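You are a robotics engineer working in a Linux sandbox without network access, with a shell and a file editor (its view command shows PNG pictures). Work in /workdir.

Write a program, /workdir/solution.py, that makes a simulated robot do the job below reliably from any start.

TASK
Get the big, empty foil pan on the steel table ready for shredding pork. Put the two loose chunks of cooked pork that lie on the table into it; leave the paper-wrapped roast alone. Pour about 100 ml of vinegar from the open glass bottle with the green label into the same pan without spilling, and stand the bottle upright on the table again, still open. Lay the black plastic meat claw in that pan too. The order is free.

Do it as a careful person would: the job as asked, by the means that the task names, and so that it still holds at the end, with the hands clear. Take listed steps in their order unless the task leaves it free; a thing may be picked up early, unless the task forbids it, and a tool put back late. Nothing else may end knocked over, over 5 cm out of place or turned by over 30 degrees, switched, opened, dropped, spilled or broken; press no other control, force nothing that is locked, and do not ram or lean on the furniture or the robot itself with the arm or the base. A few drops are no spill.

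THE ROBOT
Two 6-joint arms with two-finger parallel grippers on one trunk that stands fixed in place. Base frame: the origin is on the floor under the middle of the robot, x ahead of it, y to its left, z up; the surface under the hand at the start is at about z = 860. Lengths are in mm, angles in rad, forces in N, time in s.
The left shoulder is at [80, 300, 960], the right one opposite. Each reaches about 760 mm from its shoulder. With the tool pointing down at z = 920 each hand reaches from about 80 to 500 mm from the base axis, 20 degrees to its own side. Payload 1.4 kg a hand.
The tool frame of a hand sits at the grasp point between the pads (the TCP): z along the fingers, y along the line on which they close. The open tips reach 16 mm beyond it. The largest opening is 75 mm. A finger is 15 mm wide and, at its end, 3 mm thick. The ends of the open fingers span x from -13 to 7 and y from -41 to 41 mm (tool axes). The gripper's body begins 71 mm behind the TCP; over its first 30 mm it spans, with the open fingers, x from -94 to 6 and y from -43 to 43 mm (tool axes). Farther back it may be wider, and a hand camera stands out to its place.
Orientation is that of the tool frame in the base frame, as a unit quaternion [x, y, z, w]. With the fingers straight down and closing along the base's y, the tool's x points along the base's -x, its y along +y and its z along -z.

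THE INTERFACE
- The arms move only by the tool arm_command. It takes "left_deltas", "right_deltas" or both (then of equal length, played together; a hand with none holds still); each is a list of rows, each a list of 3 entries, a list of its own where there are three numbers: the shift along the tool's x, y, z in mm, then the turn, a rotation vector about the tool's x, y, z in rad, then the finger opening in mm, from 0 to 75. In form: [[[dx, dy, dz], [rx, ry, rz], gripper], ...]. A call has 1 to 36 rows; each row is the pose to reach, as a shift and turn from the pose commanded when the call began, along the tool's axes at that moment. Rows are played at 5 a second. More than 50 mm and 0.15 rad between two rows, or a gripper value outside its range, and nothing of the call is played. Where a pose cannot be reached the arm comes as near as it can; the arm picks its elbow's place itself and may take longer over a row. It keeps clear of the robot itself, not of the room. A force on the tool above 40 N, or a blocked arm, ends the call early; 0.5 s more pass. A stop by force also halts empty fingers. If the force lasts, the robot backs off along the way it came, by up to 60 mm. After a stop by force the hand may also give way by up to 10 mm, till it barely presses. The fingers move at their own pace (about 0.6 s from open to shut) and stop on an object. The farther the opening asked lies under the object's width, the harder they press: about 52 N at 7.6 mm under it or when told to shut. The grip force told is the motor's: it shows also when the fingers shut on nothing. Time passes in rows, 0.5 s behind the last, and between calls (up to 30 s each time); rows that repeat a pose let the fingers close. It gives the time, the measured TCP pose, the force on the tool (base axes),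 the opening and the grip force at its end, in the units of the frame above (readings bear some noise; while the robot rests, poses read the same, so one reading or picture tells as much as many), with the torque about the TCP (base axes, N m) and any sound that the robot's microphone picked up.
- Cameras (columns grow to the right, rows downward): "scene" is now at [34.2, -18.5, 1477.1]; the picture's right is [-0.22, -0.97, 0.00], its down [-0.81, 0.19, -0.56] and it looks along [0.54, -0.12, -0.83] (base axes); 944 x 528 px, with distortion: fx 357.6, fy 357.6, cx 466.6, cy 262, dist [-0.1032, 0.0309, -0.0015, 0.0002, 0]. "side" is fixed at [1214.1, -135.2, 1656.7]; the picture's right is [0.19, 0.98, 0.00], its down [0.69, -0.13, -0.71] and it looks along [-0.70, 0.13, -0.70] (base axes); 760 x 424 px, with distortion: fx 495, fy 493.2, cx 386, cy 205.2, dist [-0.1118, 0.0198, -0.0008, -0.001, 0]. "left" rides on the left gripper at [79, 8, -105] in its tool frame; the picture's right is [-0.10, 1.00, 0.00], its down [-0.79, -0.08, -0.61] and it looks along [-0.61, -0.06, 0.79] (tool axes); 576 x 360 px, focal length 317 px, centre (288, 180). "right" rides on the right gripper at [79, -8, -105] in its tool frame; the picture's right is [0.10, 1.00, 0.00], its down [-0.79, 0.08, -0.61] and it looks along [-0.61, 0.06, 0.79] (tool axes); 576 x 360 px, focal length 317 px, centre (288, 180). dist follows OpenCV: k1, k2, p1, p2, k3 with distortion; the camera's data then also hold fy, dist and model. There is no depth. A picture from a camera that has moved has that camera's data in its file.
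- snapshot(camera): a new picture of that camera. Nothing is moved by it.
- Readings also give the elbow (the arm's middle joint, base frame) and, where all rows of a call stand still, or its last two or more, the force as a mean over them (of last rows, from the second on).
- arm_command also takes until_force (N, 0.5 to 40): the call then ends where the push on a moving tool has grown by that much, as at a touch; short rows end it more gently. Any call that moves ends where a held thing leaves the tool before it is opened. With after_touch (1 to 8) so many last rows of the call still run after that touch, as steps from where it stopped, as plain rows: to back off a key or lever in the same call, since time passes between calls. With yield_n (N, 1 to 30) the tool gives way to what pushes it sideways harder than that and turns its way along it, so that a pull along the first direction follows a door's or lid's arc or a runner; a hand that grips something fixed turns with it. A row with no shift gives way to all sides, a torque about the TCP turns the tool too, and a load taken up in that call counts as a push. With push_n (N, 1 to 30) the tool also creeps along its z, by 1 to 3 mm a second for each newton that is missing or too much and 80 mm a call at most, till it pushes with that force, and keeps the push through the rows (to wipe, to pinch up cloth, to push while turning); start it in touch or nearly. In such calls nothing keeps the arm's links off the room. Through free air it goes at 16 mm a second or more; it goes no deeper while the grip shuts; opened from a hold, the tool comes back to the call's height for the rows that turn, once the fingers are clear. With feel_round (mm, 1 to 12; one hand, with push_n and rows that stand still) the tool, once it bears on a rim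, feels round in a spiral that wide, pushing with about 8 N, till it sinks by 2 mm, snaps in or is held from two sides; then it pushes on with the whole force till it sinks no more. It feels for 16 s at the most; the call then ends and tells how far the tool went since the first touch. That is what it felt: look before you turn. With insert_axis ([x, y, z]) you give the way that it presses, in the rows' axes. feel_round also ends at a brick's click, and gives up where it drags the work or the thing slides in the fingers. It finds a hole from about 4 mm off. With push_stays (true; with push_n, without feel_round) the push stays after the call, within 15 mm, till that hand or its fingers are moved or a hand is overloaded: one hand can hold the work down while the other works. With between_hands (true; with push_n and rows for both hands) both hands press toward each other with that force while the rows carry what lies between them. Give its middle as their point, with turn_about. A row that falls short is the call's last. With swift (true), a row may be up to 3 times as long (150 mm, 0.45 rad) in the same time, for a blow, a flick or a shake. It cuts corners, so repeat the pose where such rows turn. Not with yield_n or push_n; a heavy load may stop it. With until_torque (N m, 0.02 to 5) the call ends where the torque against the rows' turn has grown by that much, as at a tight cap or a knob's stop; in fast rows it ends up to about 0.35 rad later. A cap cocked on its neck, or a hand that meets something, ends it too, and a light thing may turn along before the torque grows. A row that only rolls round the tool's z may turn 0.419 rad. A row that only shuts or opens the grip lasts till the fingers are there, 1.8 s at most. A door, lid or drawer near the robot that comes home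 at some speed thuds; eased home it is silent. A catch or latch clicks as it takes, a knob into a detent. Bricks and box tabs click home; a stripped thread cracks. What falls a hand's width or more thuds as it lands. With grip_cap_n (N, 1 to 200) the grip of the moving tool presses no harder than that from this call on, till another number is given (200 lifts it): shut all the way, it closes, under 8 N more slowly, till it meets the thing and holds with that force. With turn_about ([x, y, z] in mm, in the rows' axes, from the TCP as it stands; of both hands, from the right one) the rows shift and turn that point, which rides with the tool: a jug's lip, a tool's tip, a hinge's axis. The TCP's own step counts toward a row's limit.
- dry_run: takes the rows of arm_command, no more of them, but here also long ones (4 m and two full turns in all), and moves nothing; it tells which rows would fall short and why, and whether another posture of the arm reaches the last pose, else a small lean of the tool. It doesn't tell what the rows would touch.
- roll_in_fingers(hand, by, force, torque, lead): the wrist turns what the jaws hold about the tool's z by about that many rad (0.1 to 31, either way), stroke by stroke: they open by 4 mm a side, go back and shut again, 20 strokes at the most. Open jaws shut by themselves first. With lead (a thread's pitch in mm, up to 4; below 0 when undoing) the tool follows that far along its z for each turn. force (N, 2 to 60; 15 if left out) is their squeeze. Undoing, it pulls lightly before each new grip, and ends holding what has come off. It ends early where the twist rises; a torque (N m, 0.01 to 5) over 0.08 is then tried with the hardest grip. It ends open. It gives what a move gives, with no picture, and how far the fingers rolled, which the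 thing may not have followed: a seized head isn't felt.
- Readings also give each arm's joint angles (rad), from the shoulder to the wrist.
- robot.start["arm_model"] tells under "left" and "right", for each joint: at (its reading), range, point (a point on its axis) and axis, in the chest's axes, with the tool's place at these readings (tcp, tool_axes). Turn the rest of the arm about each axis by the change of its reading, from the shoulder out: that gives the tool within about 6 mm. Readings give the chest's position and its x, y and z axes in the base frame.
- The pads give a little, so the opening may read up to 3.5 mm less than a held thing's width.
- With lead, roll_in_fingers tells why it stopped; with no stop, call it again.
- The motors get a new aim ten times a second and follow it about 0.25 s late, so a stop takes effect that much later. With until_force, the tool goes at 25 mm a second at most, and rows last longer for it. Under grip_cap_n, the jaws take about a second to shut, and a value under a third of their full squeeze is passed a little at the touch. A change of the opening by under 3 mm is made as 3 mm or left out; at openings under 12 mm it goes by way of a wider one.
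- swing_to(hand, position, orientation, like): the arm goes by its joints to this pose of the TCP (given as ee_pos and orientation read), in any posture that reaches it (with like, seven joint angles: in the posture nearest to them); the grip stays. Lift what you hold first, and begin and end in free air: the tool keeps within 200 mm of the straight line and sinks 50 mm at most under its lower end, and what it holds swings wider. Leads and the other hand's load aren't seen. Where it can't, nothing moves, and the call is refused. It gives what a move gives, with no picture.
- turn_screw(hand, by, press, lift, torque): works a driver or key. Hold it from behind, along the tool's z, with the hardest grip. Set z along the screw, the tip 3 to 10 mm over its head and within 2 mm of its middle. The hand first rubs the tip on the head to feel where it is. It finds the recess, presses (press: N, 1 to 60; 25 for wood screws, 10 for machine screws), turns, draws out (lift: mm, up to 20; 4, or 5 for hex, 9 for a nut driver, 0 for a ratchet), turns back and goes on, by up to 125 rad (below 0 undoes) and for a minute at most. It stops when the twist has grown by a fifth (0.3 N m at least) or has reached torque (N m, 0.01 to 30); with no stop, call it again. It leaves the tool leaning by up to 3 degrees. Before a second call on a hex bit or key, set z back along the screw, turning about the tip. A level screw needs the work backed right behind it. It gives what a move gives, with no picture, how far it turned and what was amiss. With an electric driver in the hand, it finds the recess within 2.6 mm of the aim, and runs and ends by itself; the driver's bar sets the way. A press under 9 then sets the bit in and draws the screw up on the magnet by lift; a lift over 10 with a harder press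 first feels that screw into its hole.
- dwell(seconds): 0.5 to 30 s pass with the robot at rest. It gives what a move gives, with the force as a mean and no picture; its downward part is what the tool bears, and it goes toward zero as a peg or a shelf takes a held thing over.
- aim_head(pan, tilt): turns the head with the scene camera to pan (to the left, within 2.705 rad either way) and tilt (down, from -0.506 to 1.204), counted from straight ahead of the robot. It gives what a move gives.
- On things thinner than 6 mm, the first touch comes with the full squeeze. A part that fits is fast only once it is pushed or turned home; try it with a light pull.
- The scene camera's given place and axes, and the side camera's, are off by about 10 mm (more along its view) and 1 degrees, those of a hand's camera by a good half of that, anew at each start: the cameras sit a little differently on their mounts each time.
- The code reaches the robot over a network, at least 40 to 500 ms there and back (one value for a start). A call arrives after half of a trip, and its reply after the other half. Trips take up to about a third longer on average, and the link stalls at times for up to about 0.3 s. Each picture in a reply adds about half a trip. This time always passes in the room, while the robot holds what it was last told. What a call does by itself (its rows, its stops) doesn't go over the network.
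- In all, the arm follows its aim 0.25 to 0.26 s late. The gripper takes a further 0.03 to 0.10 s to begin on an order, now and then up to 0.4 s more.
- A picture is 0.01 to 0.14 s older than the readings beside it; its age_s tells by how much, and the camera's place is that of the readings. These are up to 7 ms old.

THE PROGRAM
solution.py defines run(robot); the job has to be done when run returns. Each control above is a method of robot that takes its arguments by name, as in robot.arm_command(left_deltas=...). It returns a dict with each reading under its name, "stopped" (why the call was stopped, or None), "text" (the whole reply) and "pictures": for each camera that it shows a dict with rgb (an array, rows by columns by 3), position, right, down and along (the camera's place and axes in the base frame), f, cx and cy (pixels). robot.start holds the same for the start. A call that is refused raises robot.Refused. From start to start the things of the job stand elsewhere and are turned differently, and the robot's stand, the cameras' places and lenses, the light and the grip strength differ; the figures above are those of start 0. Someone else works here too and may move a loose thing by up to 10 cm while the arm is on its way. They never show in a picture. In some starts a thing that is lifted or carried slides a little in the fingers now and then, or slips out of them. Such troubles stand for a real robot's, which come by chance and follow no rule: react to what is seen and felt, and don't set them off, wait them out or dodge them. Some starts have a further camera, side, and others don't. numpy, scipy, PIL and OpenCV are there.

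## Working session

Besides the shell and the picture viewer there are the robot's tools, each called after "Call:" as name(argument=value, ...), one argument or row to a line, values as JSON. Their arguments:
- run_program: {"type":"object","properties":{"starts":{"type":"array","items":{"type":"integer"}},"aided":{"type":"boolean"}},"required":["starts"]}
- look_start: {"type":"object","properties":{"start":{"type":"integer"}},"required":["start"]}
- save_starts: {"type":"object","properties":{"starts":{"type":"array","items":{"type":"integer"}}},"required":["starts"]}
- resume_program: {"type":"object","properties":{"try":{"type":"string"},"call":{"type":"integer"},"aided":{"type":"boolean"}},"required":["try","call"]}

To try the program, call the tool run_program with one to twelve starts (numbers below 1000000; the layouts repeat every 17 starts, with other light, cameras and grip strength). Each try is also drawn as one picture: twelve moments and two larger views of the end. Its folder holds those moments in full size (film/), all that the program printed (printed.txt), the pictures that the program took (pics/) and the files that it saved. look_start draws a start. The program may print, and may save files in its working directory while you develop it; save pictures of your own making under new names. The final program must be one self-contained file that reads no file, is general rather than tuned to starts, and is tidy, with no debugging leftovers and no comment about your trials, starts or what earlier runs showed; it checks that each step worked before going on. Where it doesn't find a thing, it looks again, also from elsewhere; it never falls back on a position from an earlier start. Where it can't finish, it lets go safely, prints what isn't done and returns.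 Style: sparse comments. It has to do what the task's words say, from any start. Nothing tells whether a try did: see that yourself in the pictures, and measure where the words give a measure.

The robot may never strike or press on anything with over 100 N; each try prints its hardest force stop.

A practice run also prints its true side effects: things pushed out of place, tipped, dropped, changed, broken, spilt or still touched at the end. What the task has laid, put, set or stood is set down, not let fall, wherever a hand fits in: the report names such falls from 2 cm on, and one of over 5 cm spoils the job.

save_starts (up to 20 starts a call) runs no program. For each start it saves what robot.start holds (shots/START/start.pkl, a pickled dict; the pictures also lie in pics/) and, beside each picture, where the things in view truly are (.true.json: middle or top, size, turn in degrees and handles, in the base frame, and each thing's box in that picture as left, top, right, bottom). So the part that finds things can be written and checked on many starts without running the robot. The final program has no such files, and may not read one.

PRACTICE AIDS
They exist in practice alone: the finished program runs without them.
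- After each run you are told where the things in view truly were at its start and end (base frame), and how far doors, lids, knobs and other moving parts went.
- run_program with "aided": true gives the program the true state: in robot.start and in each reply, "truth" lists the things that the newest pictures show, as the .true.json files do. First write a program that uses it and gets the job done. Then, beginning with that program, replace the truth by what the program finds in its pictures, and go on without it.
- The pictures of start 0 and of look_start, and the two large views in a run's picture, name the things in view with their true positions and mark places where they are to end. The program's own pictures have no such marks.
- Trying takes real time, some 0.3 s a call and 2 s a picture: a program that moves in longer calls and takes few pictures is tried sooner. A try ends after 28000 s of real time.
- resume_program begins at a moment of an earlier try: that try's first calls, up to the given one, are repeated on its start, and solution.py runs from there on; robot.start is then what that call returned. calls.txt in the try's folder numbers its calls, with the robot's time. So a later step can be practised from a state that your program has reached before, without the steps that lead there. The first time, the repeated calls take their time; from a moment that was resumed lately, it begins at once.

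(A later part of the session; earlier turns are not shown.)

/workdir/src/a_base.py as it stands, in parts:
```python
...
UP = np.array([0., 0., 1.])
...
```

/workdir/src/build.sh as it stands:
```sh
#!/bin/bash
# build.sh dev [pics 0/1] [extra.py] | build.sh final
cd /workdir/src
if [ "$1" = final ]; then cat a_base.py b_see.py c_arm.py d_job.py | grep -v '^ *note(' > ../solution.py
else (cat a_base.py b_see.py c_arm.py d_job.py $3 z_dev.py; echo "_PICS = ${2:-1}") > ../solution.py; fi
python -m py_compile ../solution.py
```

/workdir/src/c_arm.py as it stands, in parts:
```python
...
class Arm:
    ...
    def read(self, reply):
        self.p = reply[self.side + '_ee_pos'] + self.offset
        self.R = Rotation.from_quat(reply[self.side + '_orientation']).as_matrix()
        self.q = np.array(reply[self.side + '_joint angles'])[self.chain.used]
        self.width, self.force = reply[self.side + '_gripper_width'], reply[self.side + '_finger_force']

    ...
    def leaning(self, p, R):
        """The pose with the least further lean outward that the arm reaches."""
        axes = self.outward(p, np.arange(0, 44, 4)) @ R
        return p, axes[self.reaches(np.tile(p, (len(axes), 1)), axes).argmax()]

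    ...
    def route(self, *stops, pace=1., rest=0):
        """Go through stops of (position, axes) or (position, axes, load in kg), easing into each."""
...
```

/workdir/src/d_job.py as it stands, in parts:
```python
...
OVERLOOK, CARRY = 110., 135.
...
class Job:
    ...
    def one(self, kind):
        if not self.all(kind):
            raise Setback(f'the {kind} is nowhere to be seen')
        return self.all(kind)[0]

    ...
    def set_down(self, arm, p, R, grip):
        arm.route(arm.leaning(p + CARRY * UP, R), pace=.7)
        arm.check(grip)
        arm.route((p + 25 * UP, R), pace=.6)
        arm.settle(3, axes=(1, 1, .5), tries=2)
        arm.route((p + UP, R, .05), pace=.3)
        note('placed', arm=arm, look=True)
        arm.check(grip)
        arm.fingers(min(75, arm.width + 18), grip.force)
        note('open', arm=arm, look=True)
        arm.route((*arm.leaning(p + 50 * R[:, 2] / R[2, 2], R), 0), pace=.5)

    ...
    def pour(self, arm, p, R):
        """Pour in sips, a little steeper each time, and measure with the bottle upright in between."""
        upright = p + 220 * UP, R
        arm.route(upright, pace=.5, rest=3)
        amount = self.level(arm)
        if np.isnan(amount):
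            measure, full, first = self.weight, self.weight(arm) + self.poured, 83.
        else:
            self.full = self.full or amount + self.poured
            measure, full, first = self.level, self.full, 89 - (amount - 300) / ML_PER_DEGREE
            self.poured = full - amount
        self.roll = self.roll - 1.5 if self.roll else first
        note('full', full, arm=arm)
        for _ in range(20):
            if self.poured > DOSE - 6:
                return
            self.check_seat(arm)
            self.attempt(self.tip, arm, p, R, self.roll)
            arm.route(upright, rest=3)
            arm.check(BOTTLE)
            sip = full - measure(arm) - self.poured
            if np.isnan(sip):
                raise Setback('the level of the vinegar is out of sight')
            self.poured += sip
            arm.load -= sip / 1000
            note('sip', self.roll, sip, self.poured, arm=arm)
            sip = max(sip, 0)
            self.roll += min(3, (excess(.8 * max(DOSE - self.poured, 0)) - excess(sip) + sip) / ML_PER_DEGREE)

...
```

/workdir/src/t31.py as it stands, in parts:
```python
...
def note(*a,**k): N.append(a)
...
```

```bash
cd /workdir/src && python - <<'EOF'
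def sub(f,a,b,n=1):
    s=open(f).read(); assert s.count(a)==n,(f,a,s.count(a)); open(f,'w').write(s.replace(a,b))
sub('d_job.py','''        arm.route(arm.leaning(p + CARRY * UP, R), pace=.7)
''','''        arm.route(arm.leaning(p + CARRY * UP, R), pace=.7)
        note('over', self.one('pan'), arm=arm, head=True)
''')
sub('d_job.py','''        note('full', full, arm=arm)
''','''        note('full', full, arm=arm)
        note('over', self.one('pan'), arm=arm, head=True)
''')
EOF
./build.sh dev 1
```

```text
(no output)
```

Call:
run_program(
  starts=[9,39,43,63,200,201,202,203],
  aided=true,
)

```text
start 9: the program ran to its end; ended at 303 s after 187 calls; force stops 0; side effects: none; picture: runs/021_start9/film.png
truly, at the start (base frame, mm): piece of pork middle [436.0, -160.0, 885.0], turned 0.0 degrees; big foil pan middle [630.0, 90.0, 900.0], turned 0.0 degrees; piece of pork middle [432.0, -280.0, 887.0], turned 0.0 degrees; condiment bottle middle [550.0, 380.0, 976.0], turned 0.0 degrees; carving table top [800.0, 350.0, 860.0], turned 0.0 degrees; meat claw middle [632.0, -166.0, 871.0], turned 8.0 degrees; lid middle [420.0, 350.0, 869.0], turned 0.0 degrees; middle table drawer middle [511.0, 350.0, 719.0], slid to 0.0 (shut 0.0, open 380.0); right table drawer middle [511.0, -340.0, 719.0], slid to 0.0 (shut 0.0, open 380.0); kitchen scale tare button middle [614.0, -425.0, 879.0], slid to -0.0 (shut 0.0, open 2.0); kitchen scale middle [700.0, -370.0, 869.0], turned -90.0 degrees
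truly, at the end (base frame, mm): piece of pork middle [497.0, 56.0, 889.0], turned 88.0 degrees; big foil pan middle [627.0, 89.0, 900.0], turned 0.0 degrees; piece of pork middle [485.0, 132.0, 891.0], turned 3.0 degrees; condiment bottle middle [553.0, 379.0, 976.0], turned 1.0 degrees; carving table top [800.0, 350.0, 860.0], turned 0.0 degrees; meat claw middle [635.0, 114.0, 875.0], turned 25.0 degrees; lid middle [420.0, 350.0, 869.0], turned 0.0 degrees; kitchen scale tare button middle [614.0, -425.0, 879.0], slid to -0.0 (shut 0.0, open 2.0)
truly, parts that move: middle table drawer slides from 0 (shut) to 380 (open) mm: 0 at the start, 0 to 0 on the way, 0 at the end; right table drawer slides from 0 (shut) to 380 (open) mm: 0 at the start, 0 to 0 on the way, 0 at the end; kitchen scale tare button slides from 0 (shut) to 2 (open) mm: -0 at the start, -0 to -0 on the way, -0 at the end
Done, with 103 ml of vinegar.

start 39: the program ran to its end; ended at 338 s after 181 calls; force stops 0; side effects: pork right piece8 tipped; picture: runs/021_start39/film.png
truly, at the start (base frame, mm): piece of pork middle [436.0, -160.0, 885.0], turned 0.0 degrees; big foil pan middle [630.0, 90.0, 900.0], turned 0.0 degrees; piece of pork middle [432.0, -280.0, 887.0], turned 0.0 degrees; condiment bottle middle [550.0, 380.0, 976.0], turned 0.0 degrees; carving table top [800.0, 350.0, 860.0], turned 0.0 degrees; meat claw middle [632.0, -166.0, 871.0], turned 8.0 degrees; lid middle [420.0, 350.0, 869.0], turned 0.0 degrees; middle table drawer middle [511.0, 350.0, 719.0], slid to 0.0 (shut 0.0, open 380.0); right table drawer middle [511.0, -340.0, 719.0], slid to 0.0 (shut 0.0, open 380.0); kitchen scale middle [700.0, -370.0, 869.0], turned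 -90.0 degrees
truly, at the end (base frame, mm): piece of pork middle [502.0, 51.0, 889.0], turned 4.0 degrees; big foil pan middle [625.0, 88.0, 900.0], turned 0.0 degrees; piece of pork middle [482.0, 140.0, 892.0], turned 161.0 degrees; condiment bottle middle [550.0, 378.0, 976.0], turned 5.0 degrees; carving table top [800.0, 350.0, 860.0], turned 0.0 degrees; meat claw middle [642.0, 113.0, 875.0], turned 25.0 degrees; lid middle [420.0, 350.0, 869.0], turned 0.0 degrees; kitchen scale tare button middle [614.0, -425.0, 879.0], slid to -0.0 (shut 0.0, open 2.0)
truly, parts that move: middle table drawer slides from 0 (shut) to 380 (open) mm: 0 at the start, 0 to 0 on the way, 0 at the end; right table drawer slides from 0 (shut) to 380 (open) mm: 0 at the start, 0 to 0 on the way, 0 at the end; kitchen scale tare button slides from 0 (shut) to 2 (open) mm: -0 at the start, -0 to -0 on the way, -0 at the end
Done, with 109 ml of vinegar.

start 43: the program ran to its end; ended at 358 s after 224 calls; force stops 0; side effects: none; picture: runs/021_start43/film.png
truly, at the start (base frame, mm): piece of pork middle [436.0, -160.0, 885.0], turned 0.0 degrees; big foil pan middle [630.0, 90.0, 900.0], turned 0.0 degrees; piece of pork middle [432.0, -280.0, 887.0], turned 0.0 degrees; condiment bottle middle [550.0, 380.0, 976.0], turned 0.0 degrees; carving table top [800.0, 350.0, 860.0], turned 0.0 degrees; meat claw middle [632.0, -166.0, 871.0], turned 8.0 degrees; lid middle [420.0, 350.0, 869.0], turned 0.0 degrees; middle table drawer middle [511.0, 350.0, 719.0], slid to 0.0 (shut 0.0, open 380.0); right table drawer middle [511.0, -340.0, 719.0], slid to 0.0 (shut 0.0, open 380.0); kitchen scale middle [700.0, -370.0, 869.0], turned -90.0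 degrees
truly, at the end (base frame, mm): piece of pork middle [471.0, 40.0, 889.0], turned 3.0 degrees; big foil pan middle [627.0, 88.0, 900.0], turned 0.0 degrees; piece of pork middle [454.0, 134.0, 891.0], turned 5.0 degrees; condiment bottle middle [549.0, 379.0, 977.0], turned 6.0 degrees; carving table top [800.0, 350.0, 860.0], turned 0.0 degrees; meat claw middle [607.0, 105.0, 875.0], turned 25.0 degrees; lid middle [420.0, 350.0, 869.0], turned 0.0 degrees; kitchen scale tare button middle [614.0, -425.0, 879.0], slid to -0.0 (shut 0.0, open 2.0)
truly, parts that move: middle table drawer slides from 0 (shut) to 380 (open) mm: 0 at the start, 0 to 0 on the way, 0 at the end; right table drawer slides from 0 (shut) to 380 (open) mm: 0 at the start, 0 to 0 on the way, 0 at the end; kitchen scale tare button slides from 0 (shut) to 2 (open) mm: -0 at the start, -0 to -0 on the way, -0 at the end
Setback: the fingers hold nothing
Done, with 94 ml of vinegar.

start 63: the program ran to its end; ended at 349 s after 191 calls; force stops 0; side effects: none; picture: runs/021_start63/film.png
truly, at the start (base frame, mm): piece of pork middle [436.0, -360.0, 885.0], turned 0.0 degrees; big foil pan middle [630.0, -110.0, 900.0], turned 0.0 degrees; piece of pork middle [432.0, -480.0, 887.0], turned 0.0 degrees; condiment bottle middle [550.0, 180.0, 976.0], turned 0.0 degrees; carving table top [800.0, 150.0, 860.0], turned 0.0 degrees; meat claw middle [632.0, -366.0, 871.0], turned 8.0 degrees; lid middle [420.0, 150.0, 869.0], turned 0.0 degrees; middle table drawer middle [511.0, 150.0, 719.0], slid to 0.0 (shut 0.0, open 380.0); right table drawer middle [511.0, -540.0, 719.0], slid to 0.0 (shut 0.0, open 380.0); kitchen scale tare button middle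 [614.0, -625.0, 879.0], slid to -0.0 (shut 0.0, open 2.0)
truly, at the end (base frame, mm): piece of pork middle [445.0, -51.0, 889.0], turned 87.0 degrees; big foil pan middle [626.0, -110.0, 900.0], turned 0.0 degrees; piece of pork middle [444.0, -160.0, 891.0], turned 5.0 degrees; condiment bottle middle [550.0, 180.0, 976.0], turned 0.0 degrees; carving table top [800.0, 150.0, 860.0], turned 0.0 degrees; meat claw middle [620.0, -122.0, 875.0], turned 8.0 degrees; lid middle [420.0, 150.0, 869.0], turned 0.0 degrees; right table drawer middle [511.0, -540.0, 719.0], slid to 0.0 (shut 0.0, open 380.0)
truly, parts that move: middle table drawer slides from 0 (shut) to 380 (open) mm: 0 at the start, 0 to 0 on the way, 0 at the end; right table drawer slides from 0 (shut) to 380 (open) mm: 0 at the start, 0 to 0 on the way, 0 at the end; kitchen scale tare button slides from 0 (shut) to 2 (open) mm: -0 at the start, -0 to -0 on the way, -0 at the end
Setback: the bottle is not where it was
Setback: the bottle is not where it was
Setback: the bottle is not where it was
Setback: the bottle is not where it was
Setback: the bottle is not where it was
Setback: the bottle is not where it was
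Not done: 100 ml of vinegar in the pan (0 ml poured)

start 200: the program ran to its end; ended at 278 s after 171 calls; force stops 0; side effects: none; picture: runs/021_start200/film.png
truly, at the start (base frame, mm): piece of pork middle [436.0, -160.0, 885.0], turned 0.0 degrees; big foil pan middle [630.0, 90.0, 900.0], turned 0.0 degrees; piece of pork middle [432.0, -280.0, 887.0], turned 0.0 degrees; condiment bottle middle [550.0, 380.0, 976.0], turned 0.0 degrees; carving table top [800.0, 350.0, 860.0], turned 0.0 degrees; meat claw middle [632.0, -166.0, 871.0], turned 8.0 degrees; lid middle [420.0, 350.0, 869.0], turned 0.0 degrees; middle table drawer middle [511.0, 350.0, 719.0], slid to 0.0 (shut 0.0, open 380.0); right table drawer middle [511.0, -340.0, 719.0], slid to 0.0 (shut 0.0, open 380.0); kitchen scale tare button middle [614.0, -425.0, 879.0], slid to -0.0 (shut 0.0, open 2.0); kitchen scale middle [700.0, -370.0, 869.0], turned -90.0 degrees
truly, at the end (base frame, mm): piece of pork middle [524.0, 37.0, 889.0], turned -61.0 degrees; big foil pan middle [631.0, 91.0, 900.0], turned 0.0 degrees; piece of pork middle [460.0, 136.0, 891.0], turned 1.0 degrees; condiment bottle middle [550.0, 378.0, 976.0], turned 2.0 degrees; carving table top [800.0, 350.0, 860.0], turned 0.0 degrees; meat claw middle [652.0, 103.0, 875.0], turned 24.0 degrees; lid middle [420.0, 350.0, 869.0], turned 0.0 degrees; kitchen scale tare button middle [614.0, -425.0, 879.0], slid to -0.0 (shut 0.0, open 2.0)
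truly, parts that move: middle table drawer slides from 0 (shut) to 380 (open) mm: 0 at the start, 0 to 0 on the way, 0 at the end; right table drawer slides from 0 (shut) to 380 (open) mm: 0 at the start, 0 to 0 on the way, 0 at the end; kitchen scale tare button slides from 0 (shut) to 2 (open) mm: -0 at the start, -0 to -0 on the way, -0 at the end
Done, with 100 ml of vinegar.

start 201: the program ran to its end; ended at 362 s after 238 calls; force stops 0; side effects: none; picture: runs/021_start201/film.png
truly, at the start (base frame, mm): piece of pork middle [436.0, -260.0, 885.0], turned 0.0 degrees; big foil pan middle [630.0, -10.0, 900.0], turned 0.0 degrees; piece of pork middle [432.0, -380.0, 887.0], turned 0.0 degrees; condiment bottle middle [550.0, 280.0, 976.0], turned 0.0 degrees; carving table top [800.0, 250.0, 860.0], turned 0.0 degrees; meat claw middle [632.0, -266.0, 871.0], turned 8.0 degrees; lid middle [420.0, 250.0, 869.0], turned 0.0 degrees; middle table drawer middle [511.0, 250.0, 719.0], slid to 0.0 (shut 0.0, open 380.0); right table drawer middle [511.0, -440.0, 719.0], slid to 0.0 (shut 0.0, open 380.0); kitchen scale tare button middle [614.0, -525.0, 879.0], slid to -0.0 (shut 0.0, open 2.0); kitchen scale middle [700.0, -470.0, 869.0], turned -90.0 degrees
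truly, at the end (base frame, mm): piece of pork middle [485.0, -63.0, 889.0], turned 8.0 degrees; big foil pan middle [626.0, -10.0, 900.0], turned 0.0 degrees; piece of pork middle [483.0, 15.0, 891.0], turned 100.0 degrees; condiment bottle middle [551.0, 273.0, 977.0], turned -9.0 degrees; carving table top [800.0, 250.0, 860.0], turned 0.0 degrees; meat claw middle [624.0, -23.0, 875.0], turned 6.0 degrees; lid middle [420.0, 250.0, 869.0], turned 0.0 degrees; right table drawer middle [511.0, -440.0, 719.0], slid to 0.0 (shut 0.0, open 380.0); kitchen scale tare button middle [614.0, -525.0, 879.0], slid to -0.0 (shut 0.0, open 2.0)
truly, parts that move: middle table drawer slides from 0 (shut) to 380 (open) mm: 0 at the start, 0 to 0 on the way, 0 at the end; right table drawer slides from 0 (shut) to 380 (open) mm: 0 at the start, 0 to 0 on the way, 0 at the end; kitchen scale tare button slides from 0 (shut) to 2 (open) mm: -0 at the start, -0 to -0 on the way, -0 at the end
Setback: stopped in row 9 (right hand): the held thing left the tool; the commanded pose is now the measured one
Setback: stopped in row 7 (left hand): the held thing left the tool; the commanded pose is now the measured one
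Done, with 100 ml of vinegar.

start 202: the program ran to its end; ended at 335 s after 170 calls; force stops 0; side effects: none; picture: runs/021_start202/film.png
truly, at the start (base frame, mm): piece of pork middle [436.0, -260.0, 885.0], turned 0.0 degrees; big foil pan middle [630.0, -10.0, 900.0], turned 0.0 degrees; piece of pork middle [432.0, -380.0, 887.0], turned 0.0 degrees; condiment bottle middle [550.0, 280.0, 976.0], turned 0.0 degrees; carving table top [800.0, 250.0, 860.0], turned 0.0 degrees; meat claw middle [632.0, -266.0, 871.0], turned 8.0 degrees; lid middle [420.0, 250.0, 869.0], turned 0.0 degrees; middle table drawer middle [511.0, 250.0, 719.0], slid to 0.0 (shut 0.0, open 380.0); right table drawer middle [511.0, -440.0, 719.0], slid to 0.0 (shut 0.0, open 380.0); kitchen scale tare button middle [614.0, -525.0, 879.0], slid to -0.0 (shut 0.0, open 2.0); kitchen scale middle [700.0, -470.0, 869.0], turned -90.0 degrees
truly, at the end (base frame, mm): piece of pork middle [493.0, -72.0, 889.0], turned 1.0 degrees; big foil pan middle [629.0, -9.0, 900.0], turned 0.0 degrees; piece of pork middle [488.0, 0.0, 891.0], turned 89.0 degrees; condiment bottle middle [550.0, 279.0, 976.0], turned 0.0 degrees; carving table top [800.0, 250.0, 860.0], turned 0.0 degrees; meat claw middle [624.0, -35.0, 875.0], turned 6.0 degrees; lid middle [420.0, 250.0, 869.0], turned 0.0 degrees; right table drawer middle [511.0, -440.0, 719.0], slid to 0.0 (shut 0.0, open 380.0); kitchen scale tare button middle [614.0, -525.0, 879.0], slid to -0.0 (shut 0.0, open 2.0)
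truly, parts that move: middle table drawer slides from 0 (shut) to 380 (open) mm: 0 at the start, 0 to 0 on the way, 0 at the end; right table drawer slides from 0 (shut) to 380 (open) mm: 0 at the start, 0 to 0 on the way, 0 at the end; kitchen scale tare button slides from 0 (shut) to 2 (open) mm: -0 at the start, -0 to -0 on the way, -0 at the end
Done, with 104 ml of vinegar.

start 203: the program ran to its end; ended at 354 s after 192 calls; force stops 0; side effects: none; picture: runs/021_start203/film.png
truly, at the start (base frame, mm): piece of pork middle [436.0, -260.0, 885.0], turned 0.0 degrees; big foil pan middle [630.0, -10.0, 900.0], turned 0.0 degrees; piece of pork middle [432.0, -380.0, 887.0], turned 0.0 degrees; condiment bottle middle [550.0, 280.0, 976.0], turned 0.0 degrees; carving table top [800.0, 250.0, 860.0], turned 0.0 degrees; meat claw middle [632.0, -266.0, 871.0], turned 8.0 degrees; lid middle [420.0, 250.0, 869.0], turned 0.0 degrees; middle table drawer middle [511.0, 250.0, 719.0], slid to 0.0 (shut 0.0, open 380.0); right table drawer middle [511.0, -440.0, 719.0], slid to 0.0 (shut 0.0, open 380.0); kitchen scale tare button middle [614.0, -525.0, 879.0], slid to -0.0 (shut 0.0, open 2.0); kitchen scale middle [700.0, -470.0, 869.0], turned -90.0 degrees
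truly, at the end (base frame, mm): piece of pork middle [492.0, -67.0, 889.0], turned 3.0 degrees; big foil pan middle [628.0, -10.0, 900.0], turned 0.0 degrees; piece of pork middle [475.0, 13.0, 891.0], turned 97.0 degrees; condiment bottle middle [558.0, 271.0, 976.0], turned -7.0 degrees; carving table top [800.0, 250.0, 860.0], turned 0.0 degrees; meat claw middle [607.0, -38.0, 875.0], turned 5.0 degrees; lid middle [420.0, 250.0, 869.0], turned 0.0 degrees; right table drawer middle [511.0, -440.0, 719.0], slid to 0.0 (shut 0.0, open 380.0); kitchen scale tare button middle [614.0, -525.0, 879.0], slid to -0.0 (shut 0.0, open 2.0)
truly, parts that move: middle table drawer slides from 0 (shut) to 380 (open) mm: 0 at the start, 0 to 0 on the way, 0 at the end; right table drawer slides from 0 (shut) to 380 (open) mm: 0 at the start, 0 to 0 on the way, 0 at the end; kitchen scale tare button slides from 0 (shut) to 2 (open) mm: -0 at the start, -0 to -0 on the way, -0 at the end
Done, with 98 ml of vinegar.
```

```bash
cd /workdir; ls; ls runs | tail -20; wc -l src/*.py; cat src/build.sh
```

```text
__pycache__
dev
pics
runs
shots
solution.py
src
start0
019_start12
019_start13
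019_start2
019_start3
020_start11
020_start15
020_start22
020_start26
020_start3
020_start4
020_start46
020_start6
021_start200
021_start201
021_start202
021_start203
021_start39
021_start43
021_start63
021_start9
   76 src/a_base.py
  320 src/b_see.py
  210 src/c_arm.py
  468 src/d_job.py
   22 src/lg.py
   14 src/t1.py
   19 src/t10.py
   11 src/t11.py
   16 src/t12.py
   15 src/t13.py
   20 src/t14.py
   31 src/t15.py
   17 src/t16.py
   32 src/t17.py
   30 src/t18.py
   19 src/t19.py
   15 src/t2.py
   27 src/t20.py
    9 src/t21.py
   21 src/t22.py
   17 src/t23.py
   17 src/t24.py
   10 src/t25.py
   22 src/t26.py
   14 src/t27.py
   19 src/t28.py
   24 src/t29.py
   29 src/t3.py
    7 src/t30.py
   15 src/t31.py
   19 src/t32.py
   19 src/t33.py
   10 src/t4.py
   12 src/t5.py
   10 src/t6.py
    8 src/t7.py
   22 src/t8.py
   13 src/t9.py
   30 src/test_hand.py
   15 src/test_head.py
    8 src/tr.py
   20 src/x1.py
    4 src/x2.py
    9 src/x3.py
   40 src/x4.py
   46 src/z_dev.py
 1851 total
#!/bin/bash
# build.sh dev [pics 0/1] [extra.py] | build.sh final
cd /workdir/src
if [ "$1" = final ]; then cat a_base.py b_see.py c_arm.py d_job.py | grep -v '^ *note(' > ../solution.py
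else (cat a_base.py b_see.py c_arm.py d_job.py $3 z_dev.py; echo "_PICS = ${2:-1}") > ../solution.py; fi
python -m py_compile ../solution.py
```

```bash
cd /workdir/src; cat a_base.py b_see.py
```

```text
"""Put the pork chunks and the meat claw into the foil pan, and pour 100 ml of vinegar into it."""
from collections import namedtuple
from contextlib import suppress

import cv2
import numpy as np
from scipy.spatial.transform import Rotation

TABLE = 860.
PAN_HALF, PAN_HEIGHT, PAN_SLOPE = np.array([265., 165.]), 80., 45.
PORK_HALF, PORK_HEIGHT = 28., 52.
CLAW_BAR = 10.
BOTTLE_RADIUS, BOTTLE_HEIGHT, BOTTLE_RING, LABEL_TOP = 33., 233., 219., 125.
UP = np.array([0., 0., 1.])

Thing = namedtuple('Thing', 'kind at yaw score')


def unit(v):
    return np.asarray(v, float) / np.linalg.norm(v, axis=-1, keepdims=True)


def rot(v):
    return Rotation.from_rotvec(np.asarray(v, float)).as_matrix()


def rotvec(R):
    return Rotation.from_matrix(R).as_rotvec()


def spin(degrees):
    return rot(np.multiply.outer(np.radians(degrees), UP))


def bearing(v):
    return np.degrees(np.arctan2(v[..., 1], v[..., 0]))


def wrap(angle, period=360.):
    return (angle + period / 2) % period - period / 2


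def tool(heading, lean, roll=0.):
    """Fingers leaning from straight down toward a heading, then rolled about themselves (degrees)."""
    return spin(heading) @ rot(np.multiply.outer(np.radians(lean), [0, -1, 0])) @ np.diag([-1., 1, -1]) @ spin(roll)


def combinations(*choices):
    return [k.ravel() for k in np.meshgrid(*choices)]


def path(corners, n):
    c = np.array(corners, float)
    d = np.r_[0, np.cumsum(np.linalg.norm(np.diff(c, axis=0), axis=1))]
    return np.stack([np.interp(np.linspace(0, d[-1], n), d, k) for k in c.T], -1)


def box(x, y, half_x, half_y, corner=0.):
    """Signed distance from a rounded rectangle."""
    dx, dy = np.abs(x) - half_x + corner, np.abs(y) - half_y + corner
    return np.hypot(np.maximum(dx, 0), np.maximum(dy, 0)) + np.minimum(np.maximum(dx, dy), 0) - corner


def climb(score, x, spread, rounds=10, n=300):
    """Maximise a vectorised score by the cross-entropy method."""
    rng = np.random.default_rng(0)
    best = x = np.array(x, float)
    spread = np.array(spread, float)
    for _ in range(rounds):
        X = x + spread * rng.standard_normal((n, len(x)))
        X[0] = best
        s = score(X)
        elite = X[np.argsort(-s)[:n // 10]]
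        best, x, spread = elite[0], elite.mean(0), .3 * spread + .7 * elite.std(0)
    return best, s.max()


# ---------------------------------------------------------------- seeing

# Outline of an open finger as the hand camera sees it (tool frame).
FINGER = np.array([[-60, 37.5, -58], [-38, 37.5, -25], [-10.7, 37.5, 16], [3.5, 37.5, 16], [3.5, 40, 16],
                   [2, 44, -2], [4, 50, -25], [8, 59, -48], [8, 70, -66]])


def blur(img, sigma):
    return cv2.GaussianBlur(img, (0, 0), sigma)


def ramp(x, low, high):
    return np.clip((x - low) / (high - low), 0, 1)


def sample(img, uv):
    grid = np.ascontiguousarray(uv.reshape(-1, uv.shape[-2], 2), np.float32)
    out = cv2.remap(img, grid, None, cv2.INTER_LINEAR, borderMode=cv2.BORDER_REPLICATE)
    return out.reshape(uv.shape[:-1] + img.shape[2:])


class View:
    """A picture with its camera and its colour cues."""

    def __init__(self, picture):
        self.pos = np.array(picture['position'], float)
        self.axes = np.array([picture['right'], picture['down'], picture['along']], float)
        self.focal = np.array([picture['f'], picture.get('fy', picture['f'])])
        self.centre = np.array([picture['cx'], picture['cy']])
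        self.dist = np.array(picture.get('dist', np.zeros(5)), float)
        rgb = blur(np.asarray(picture['rgb'], np.float32), .6) + 8
        plain = rgb[(rgb.min(2) > 60) & (rgb.max(2) < 245)]
        if len(plain):
            rgb /= np.median(plain / plain.mean(1, keepdims=True), 0)
            rgb *= 140 / np.median(plain)
        self.log = np.log(rgb)
        r, g, b = np.moveaxis(self.log, 2, 0)
        self.grey = (r + g + b) / 3
        self.green = ramp(np.minimum(g - r, 2 * (g - b)), .08, .3)
        self.brown = ramp(r - b, .1, .22) * ramp(g - b, .01, .05) * ramp(r - g, .03, .08)
        self.free = np.ones(r.shape, np.float32)
        self.free[[0, -1]] = self.free[:, [0, -1]] = 0

    def pixels(self, points):
        c = (np.asarray(points, float) - self.pos) @ self.axes.T
        x, y = np.moveaxis(c[..., :2] / np.maximum(c[..., 2:], 1), -1, 0)
        r = np.minimum(x * x + y * y, 4)
        k1, k2, p1, p2, k3 = self.dist
        return np.stack([x * k + 2 * p1 * x * y + p2 * (r + 2 * x * x),
                         y * k + 2 * p2 * x * y + p1 * (r + 2 * y * y)], -1) * self.focal + self.centre

    def hide_fingers(self, p, R, opening):
        hidden = np.zeros(self.free.shape, np.uint8)
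        bases = []
        for sign in (1, -1):
            uv = self.pixels(p + (FINGER + [0, opening / 2 - 37.5, 0]) * [1, sign, 1] @ R.T)
            cv2.fillPoly(hidden, [np.r_[uv, [uv[-1] + [0, 300], uv[0] + [0, 300]]].astype(np.int32)], 1)
            bases.append(uv[-2, 1])
        hidden[int(max(bases)):] = 1
        self.free[cv2.dilate(hidden, np.ones((7, 7), np.uint8)) > 0] = 0


def camera_shift(view, grey, p, R):
    """Where a hand camera sits on its mount (tool frame), from the outline of the open fingers."""
    outline = path(FINGER[1:7], 50)

    def score(shift):
        total = 0
        for sign in (1, -1):
            uv = view.pixels(p + (outline * [1, sign, 1] - shift[:, None]) @ R.T)
            step = np.gradient(uv, axis=1)
            normal = sign * step[..., ::-1] * [1, -1] / np.linalg.norm(step, axis=-1, keepdims=True)
            for k in (1.5, 5):
                total += np.clip(sample(grey, uv + k * normal) - sample(grey, uv - k * normal), -.5, .5).mean(1)
        return total / 2

    shift, fit = climb(score, [0, 0, 0], [6, 6, 6], 12)
    return shift if fit > .6 else np.zeros(3)


def crust_shape(x, y):
    return box(x, y, 21, 25, 6) < 0


def band_shape(x, y):
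    return box(x, y, 13, 25, 6) < 0


def face_shape(x, y):
    return box(x, y, 26, 26, 4) < 0


def claw_shape(x, y):
    """The origin is in the middle of the handle bar, and the tines point along x."""
    loop = (np.abs(box(x - 50, y, 50, 49, 17)) < 11) & (x < 48)
    tines = (x > 50) & (np.abs(y) < 55) & (np.abs(y % 18.4 - 9.2) < np.minimum(6, (111 - x) / 5))
    return loop | tines | (box(x - 47, y, 7, 53) < 0)


class Chart:
    """A picture laid out on level planes over a patch of the table."""

    def __init__(self, view, centre, reach, margin, res):
        self.view, self.res, self.pad = view, res, int(margin / res)
        self.grid = np.stack(np.meshgrid(*[c + res * np.arange(-n, n + 1) for c, n in zip(
            centre, (np.ones(2) * reach / res).astype(int) + self.pad)], indexing='ij'), -1)
        self.spots = self.grid[self.pad:-self.pad, self.pad:-self.pad]
        self.local = np.stack(np.meshgrid(*[res * np.arange(-self.pad, self.pad + 1)] * 2, indexing='ij'), -1)

    def layer(self, img, height):
        uv = self.view.pixels(np.dstack([self.grid, np.full(self.grid.shape[:2], TABLE + height)]))
        return sample(img, uv), sample(self.view.free, uv)

    def share(self, img, height, radius):
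        """The mean of a cue over a disc round each spot."""
        values, free = self.layer(img, height)
        disc = (np.linalg.norm(self.local, axis=2) < radius).astype(np.float32)
        return cv2.matchTemplate(values * free, disc / disc.sum(), cv2.TM_CCORR)

    def match(self, img, height, shape, yaws, contrast):
        """How well a shape that is lower in img than its surroundings fits at each spot, and at which yaw."""
        values, free = self.layer(img, height)
        sigma = 10 / self.res
        around = blur(values * free, sigma) / (blur(free, sigma) + 1e-4)
        edges = np.tanh((around - values) / contrast) * free
        scores = []
        for yaw in yaws:
            mask = shape(*np.moveaxis(self.local @ spin(yaw)[:2, :2], 2, 0)).astype(np.float32)
            template = mask - blur(mask, sigma)
            scores.append(cv2.matchTemplate(edges, template / np.abs(template).sum(), cv2.TM_CCORR))
        return np.array([np.max(scores, 0), np.asarray(yaws)[np.argmax(scores, 0)]])

    def peaks(self, kind, score, yaw, least, apart):
        found, score = [], score.copy()
        while score.max() > least and len(found) < 4:
            i = np.unravel_index(score.argmax(), score.shape)
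            found.append(Thing(kind, np.r_[self.spots[i], TABLE], yaw[i], float(score[i])))
            score[np.linalg.norm(self.spots - self.spots[i], axis=2) < apart] = -1
        return found


def find_pan(view, centre, reach, yaws=range(-90, 90, 4)):
    crinkle = np.log(blur(np.abs(view.grey - blur(view.grey, 1.5)), 2) + .004)
    calm = np.percentile(crinkle, 20)
    plain = cv2.dilate(np.maximum(ramp(view.grey, 4.7, 4.3), ramp(np.ptp(view.log, axis=2), .15, .3)),
                       np.ones((7, 7), np.uint8))
    foil = ramp(crinkle - calm, .2, .8) * (1 - plain)
    chart = Chart(view, centre, reach, 380, 5)
    values, free = chart.layer(foil, PAN_HEIGHT)
    scores = []
    for yaw in yaws:
        d = box(*np.moveaxis(chart.local @ spin(yaw)[:2, :2], 2, 0), *PAN_HALF + 5, 40)
        inside, outside = (d < 0) & (d > -70), (d > 0) & (d < 50)
        template = (inside / inside.sum() - outside / outside.sum()).astype(np.float32)
        scores.append(cv2.matchTemplate(values * free, template, cv2.TM_CCORR))
    found = chart.peaks('pan', np.max(scores, 0), np.asarray(yaws)[np.argmax(scores, 0)], .3, 300)
    return [fit_rim(view, pan) for pan in found[:1]]


def fit_rim(view, pan):
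    """Refine the pan's place on its bright rim, whose apparent size may be a little off."""
    t = np.linspace(-.8, .8, 25)
    edge = np.r_[np.c_[t, 0 * t + 1], np.c_[t, 0 * t - 1], np.c_[0 * t + 1, t], np.c_[0 * t - 1, t]]
    normal = np.trunc(edge)

    def score(X):
        def grey(out):
            flat = edge * PAN_HALF * (1 + X[:, None, 3:]) + out * normal
            points = np.pad(flat, ((0, 0), (0, 0), (0, 1))) @ spin(pan.yaw + X[:, 2]).mT
            return sample(view.grey, view.pixels(points + pan.at + PAN_HEIGHT * UP + X[:, None, :3] * [1, 1, 0]))
        rim = (grey(-3) + grey(-7)) / 2
        ridge = sum(np.clip(rim - grey(out), -.15, .25).mean(1) for out in (5, 12, -18))
        return ridge - 6 * np.sum(X[:, 3:] ** 2, 1)

    X = climb(score, np.zeros(5), [15, 10, 2, .04, .025], 12, 1200)[0]
    return pan._replace(at=pan.at + X[:3] * [1, 1, 0], yaw=pan.yaw + X[2])


def better(first, second):
    """Of two maps of score and yaw, the better one at each spot."""
    return np.where(first[0] > second[0], first, second)


def find_pork(view, centre, reach, close=False):
    """A chunk shows its dark crust over brown sides or, if it has rolled over, a bright cut face."""
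    chart = Chart(view, centre, reach, 100, 1.25 if close else 2.5)
    red, brown, around = view.log[..., 0], view.brown, chart.share(view.brown, 20, 100)
    dark, bright = red + .4 * blur(brown, 2), blur(brown, 1) * (.4 + ramp(red, 4.3, 5.3))
    crust = chart.match(dark, PORK_HEIGHT - 3, crust_shape, range(-90, 90, 6), .25)
    if close:
        # Seen from low down, a crust that slopes away shrinks to a band.
        band = chart.match(dark, PORK_HEIGHT - 3, band_shape, bearing(centre - view.pos[:2]) + range(-42, 43, 6), .25)
        band[0] -= .08
        crust = better(crust, band)
    crust[0] *= ramp(chart.share(brown, 20, 32), .05, .25) * ramp(around, .4, .25)
    face = chart.match(-bright, PORK_HEIGHT + 1, face_shape, range(-48, 48, 6), .2)
    face[0] = face[0] * ramp(chart.share(brown, PORK_HEIGHT, 20), .7, .95) * ramp(around, .5, .3) - .09
    return chart.peaks('pork', *better(crust, face), .2, 50)


def centre_pork(view, pork):
    """The point to grasp. A crust that slopes away looks short, so go by its near edge where that shows."""
    axes = spin(pork.yaw + 90 * np.round((bearing(pork.at - view.pos) - pork.yaw) / 90))
    x = np.arange(-42, 6, .5)
    grid = np.stack(np.meshgrid(x, np.arange(-18, 19, 3.), [PORK_HEIGHT - 3]), -1)[:, :, 0]
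    red = blur(sample(view.log[..., 0], view.pixels(pork.at + grid @ axes.T)), 3).mean(0)
    shift = np.clip(x[np.diff(red).argmin()] + 20, -8, 7) if red.max() - red[-1] > .7 else -4
    return pork._replace(at=pork.at + shift * axes[:, 0])


def find_claw(view, centre, reach, res=3., yaws=range(-180, 180, 6)):
    chart = Chart(view, centre, reach, 140, res)
    return chart.peaks('claw', *chart.match(view.grey, CLAW_BAR, claw_shape, yaws, .2), .2, 100)


def height_error(view, claw, reach):
    """How much higher a hand camera is than it reads, from the claw's apparent size."""
    chart, errors = Chart(view, claw.at[:2], reach + 30, 140, 2), np.arange(-28, 29, 2.)
    fits = [chart.match(view.grey, CLAW_BAR - error, claw_shape, claw.yaw + np.arange(-12, 13, 3), .2)[0].max()
            for error in errors]
    note('height', errors[np.argmax(fits)], max(fits))
    return errors[np.argmax(fits)] if max(fits) > .3 else 0.


def find_bottle(view, centre, reach):
    chart = Chart(view, centre, reach, 80, 3)
    label = np.min([chart.share(view.green, height, 30) for height in (35, 70, 105)], 0)
    ring = chart.share(view.green, BOTTLE_RING, 20)
    halo = chart.share(view.green, BOTTLE_RING, 75) * (75 / 20) ** 2 - ring
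    score = ramp(label, 0, .25) * (.3 + ramp(ring, 0, .4)) * ramp(halo, .8, .3)
    return chart.peaks('bottle', score, 0 * score, .35, 100)


def flanks(view, spine, axis, radii):
    """Pixels at multiples of the bottle's outline round these points, by multiple, side and point."""
    width = np.cross(axis, spine - view.pos)
    width /= np.sqrt(np.maximum(np.sum(width ** 2, 2, keepdims=True) / BOTTLE_RADIUS ** 2 - 1, .1))
    return view.pixels(spine + np.multiply.outer(np.outer(radii, [1, -1]), width))


def flank_fit(view, spine, axis):
    """How well the outline lies on outermost edges. The pale label stands out less than the dark vinegar."""
    uv = flanks(view, spine, axis, (.96, .98, .992, 1.04, 1.02, 1.008, 1.07, 1.1, 1.14))
    inner, outer, beyond = np.split(sample(view.grey, uv), 3)
    free = sample(view.free, uv[6])

    def edge(step):
        return np.maximum(*[(np.tanh(step / contrast) * free).mean((0, 3)) for contrast in (.15, -.7)]).mean(0)

    return edge(inner - outer) - .6 * edge(outer[1] - beyond)


def fit_bottle(view, guess, reach):
    """The bottle's foot and axis from its two sides and its label's upper edge, as a hand camera sees them."""
    ahead = unit((guess - view.pos) * [1, 1, 0])
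    across = np.cross(UP, ahead)
    heights = np.linspace(35, 95, 12)[:, None]
    turns = np.linspace(0, 2 * np.pi, 48, endpoint=False)[:, None]
    hoop = BOTTLE_RADIUS * (np.sin(turns) * across + np.cos(turns) * ahead)
    usual = np.median(view.grey[view.free > 0])
    body = np.max([ramp(np.ptp(view.log, axis=2), .2, .35), ramp(usual - view.grey, .45, .8),
                   ramp(view.grey - usual, .15, .3)], 0)
    ring = blur(view.green, 2.5)

    def pose(X):
        axis = UP + X[:, 2:3] * across + X[:, 3:4] * ahead
        return (guess + X[:, :1] * across + X[:, 1:2] * ahead + 70 * (UP - axis) + X[:, 4:] * axis)[:, None], axis[:, None]

    def score(X):
        foot, axis = pose(X)
        spine = foot + (heights - X[:, None, 4:]) * axis
        inner, outer = np.split(flanks(view, spine, axis, (.92, .85, .7, .4, 1., 1.08, 1.25, 1.55)), 2)
        total = ((sample(body, inner) - sample(body, outer)) * sample(view.free, outer)).mean((0, 1, 3))
        total += flank_fit(view, spine, axis)
        total += .5 * sample(ring, view.pixels(foot + BOTTLE_RING * axis + .42 * hoop)).mean(1)
        for band in (2, -2, 6, -6, 14, -14):
            edge = view.pixels(foot + (LABEL_TOP - band) * axis + hoop[13:36])
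            total += np.sign(band) * sample(view.green, edge).mean(1) / 6
        return total - 2 * X[:, 3] ** 2 - np.sum((X[:, [1, 4]] / (45 + 2 * reach)) ** 2, 1)

    fits = [climb(score, [side, 0, 0, 0, 0], [12, 15, .06, .06, 15], 14) for side in np.arange(-reach, reach + 1, 20)]
    best, fit = max(fits, key=lambda f: f[1])
    foot, axis = pose(best[None])
    return foot[0, 0], unit(axis[0, 0]), fit


def gauge(view, p, R, depth, label):
    """On the upright bottle in the fingers: how far ahead of the TCP it is now, and how high over the TCP
    the label and the vinegar end (nan where unseen). The arguments tell what was seen last."""
    across = R[:, 1]
    up = unit(UP - across * across[2])
    ahead = np.cross(across, up)
    heights = np.linspace(-57, -5, 30)[:, None]

    def pose(X):
        return (p + X[:, :1] * across + X[:, 1:2] * ahead)[:, None], (up + X[:, 2:3] * across + X[:, 3:] * ahead)[:, None]

    def score(X):
        centre, axis = pose(X)
        return flank_fit(view, centre + heights * axis, axis) - np.sum(((X - [0, depth, 0, 0]) / [4, 45, .15, .2]) ** 2, 1)

    best, fit = max((climb(score, [0, depth + k, 0, 0], [1, 3, .015, .02]) for k in (-12, -6, 0, 6)), key=lambda f: f[1])
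    centre, axis = [k[0, 0] for k in pose(best[None])]
    rise, turns = np.arange(-75, 60, .25), np.radians(np.arange(-66, 67, 2))[:, None]
    wall = BOTTLE_RADIUS * (np.sin(turns) * across - np.cos(turns) * ahead)

    def upper_edge(cue, hoop, least, weight=1.):
        values = sample(cue, view.pixels(centre + rise[:, None, None] * axis + hoop)) - .5
        kernel = np.r_[np.linspace(0, 1, 24), 0, np.linspace(-1, 0, 24)][:, None] / 12
        step = ramp(cv2.filter2D(values, -1, kernel), .5, 1).mean(1)
        i = np.argmax(step * weight)
        note('gauge', best, fit, rise[i], step[i])
        return rise[i] if fit > .2 and step[i] > least else np.nan

    red = view.log[..., 0] - view.log[..., 1]
    green = np.maximum(view.green, ramp(-red, .03, .1) * ramp(view.grey, 3.9, 3.5))
    return (best[1], upper_edge(green, wall - np.outer(wall @ axis, axis), .02, 1 / (1 + ((rise - label) / 25) ** 2)),
            upper_edge(ramp(red, .04, .12), wall - np.outer(wall @ UP, axis), .06))
```

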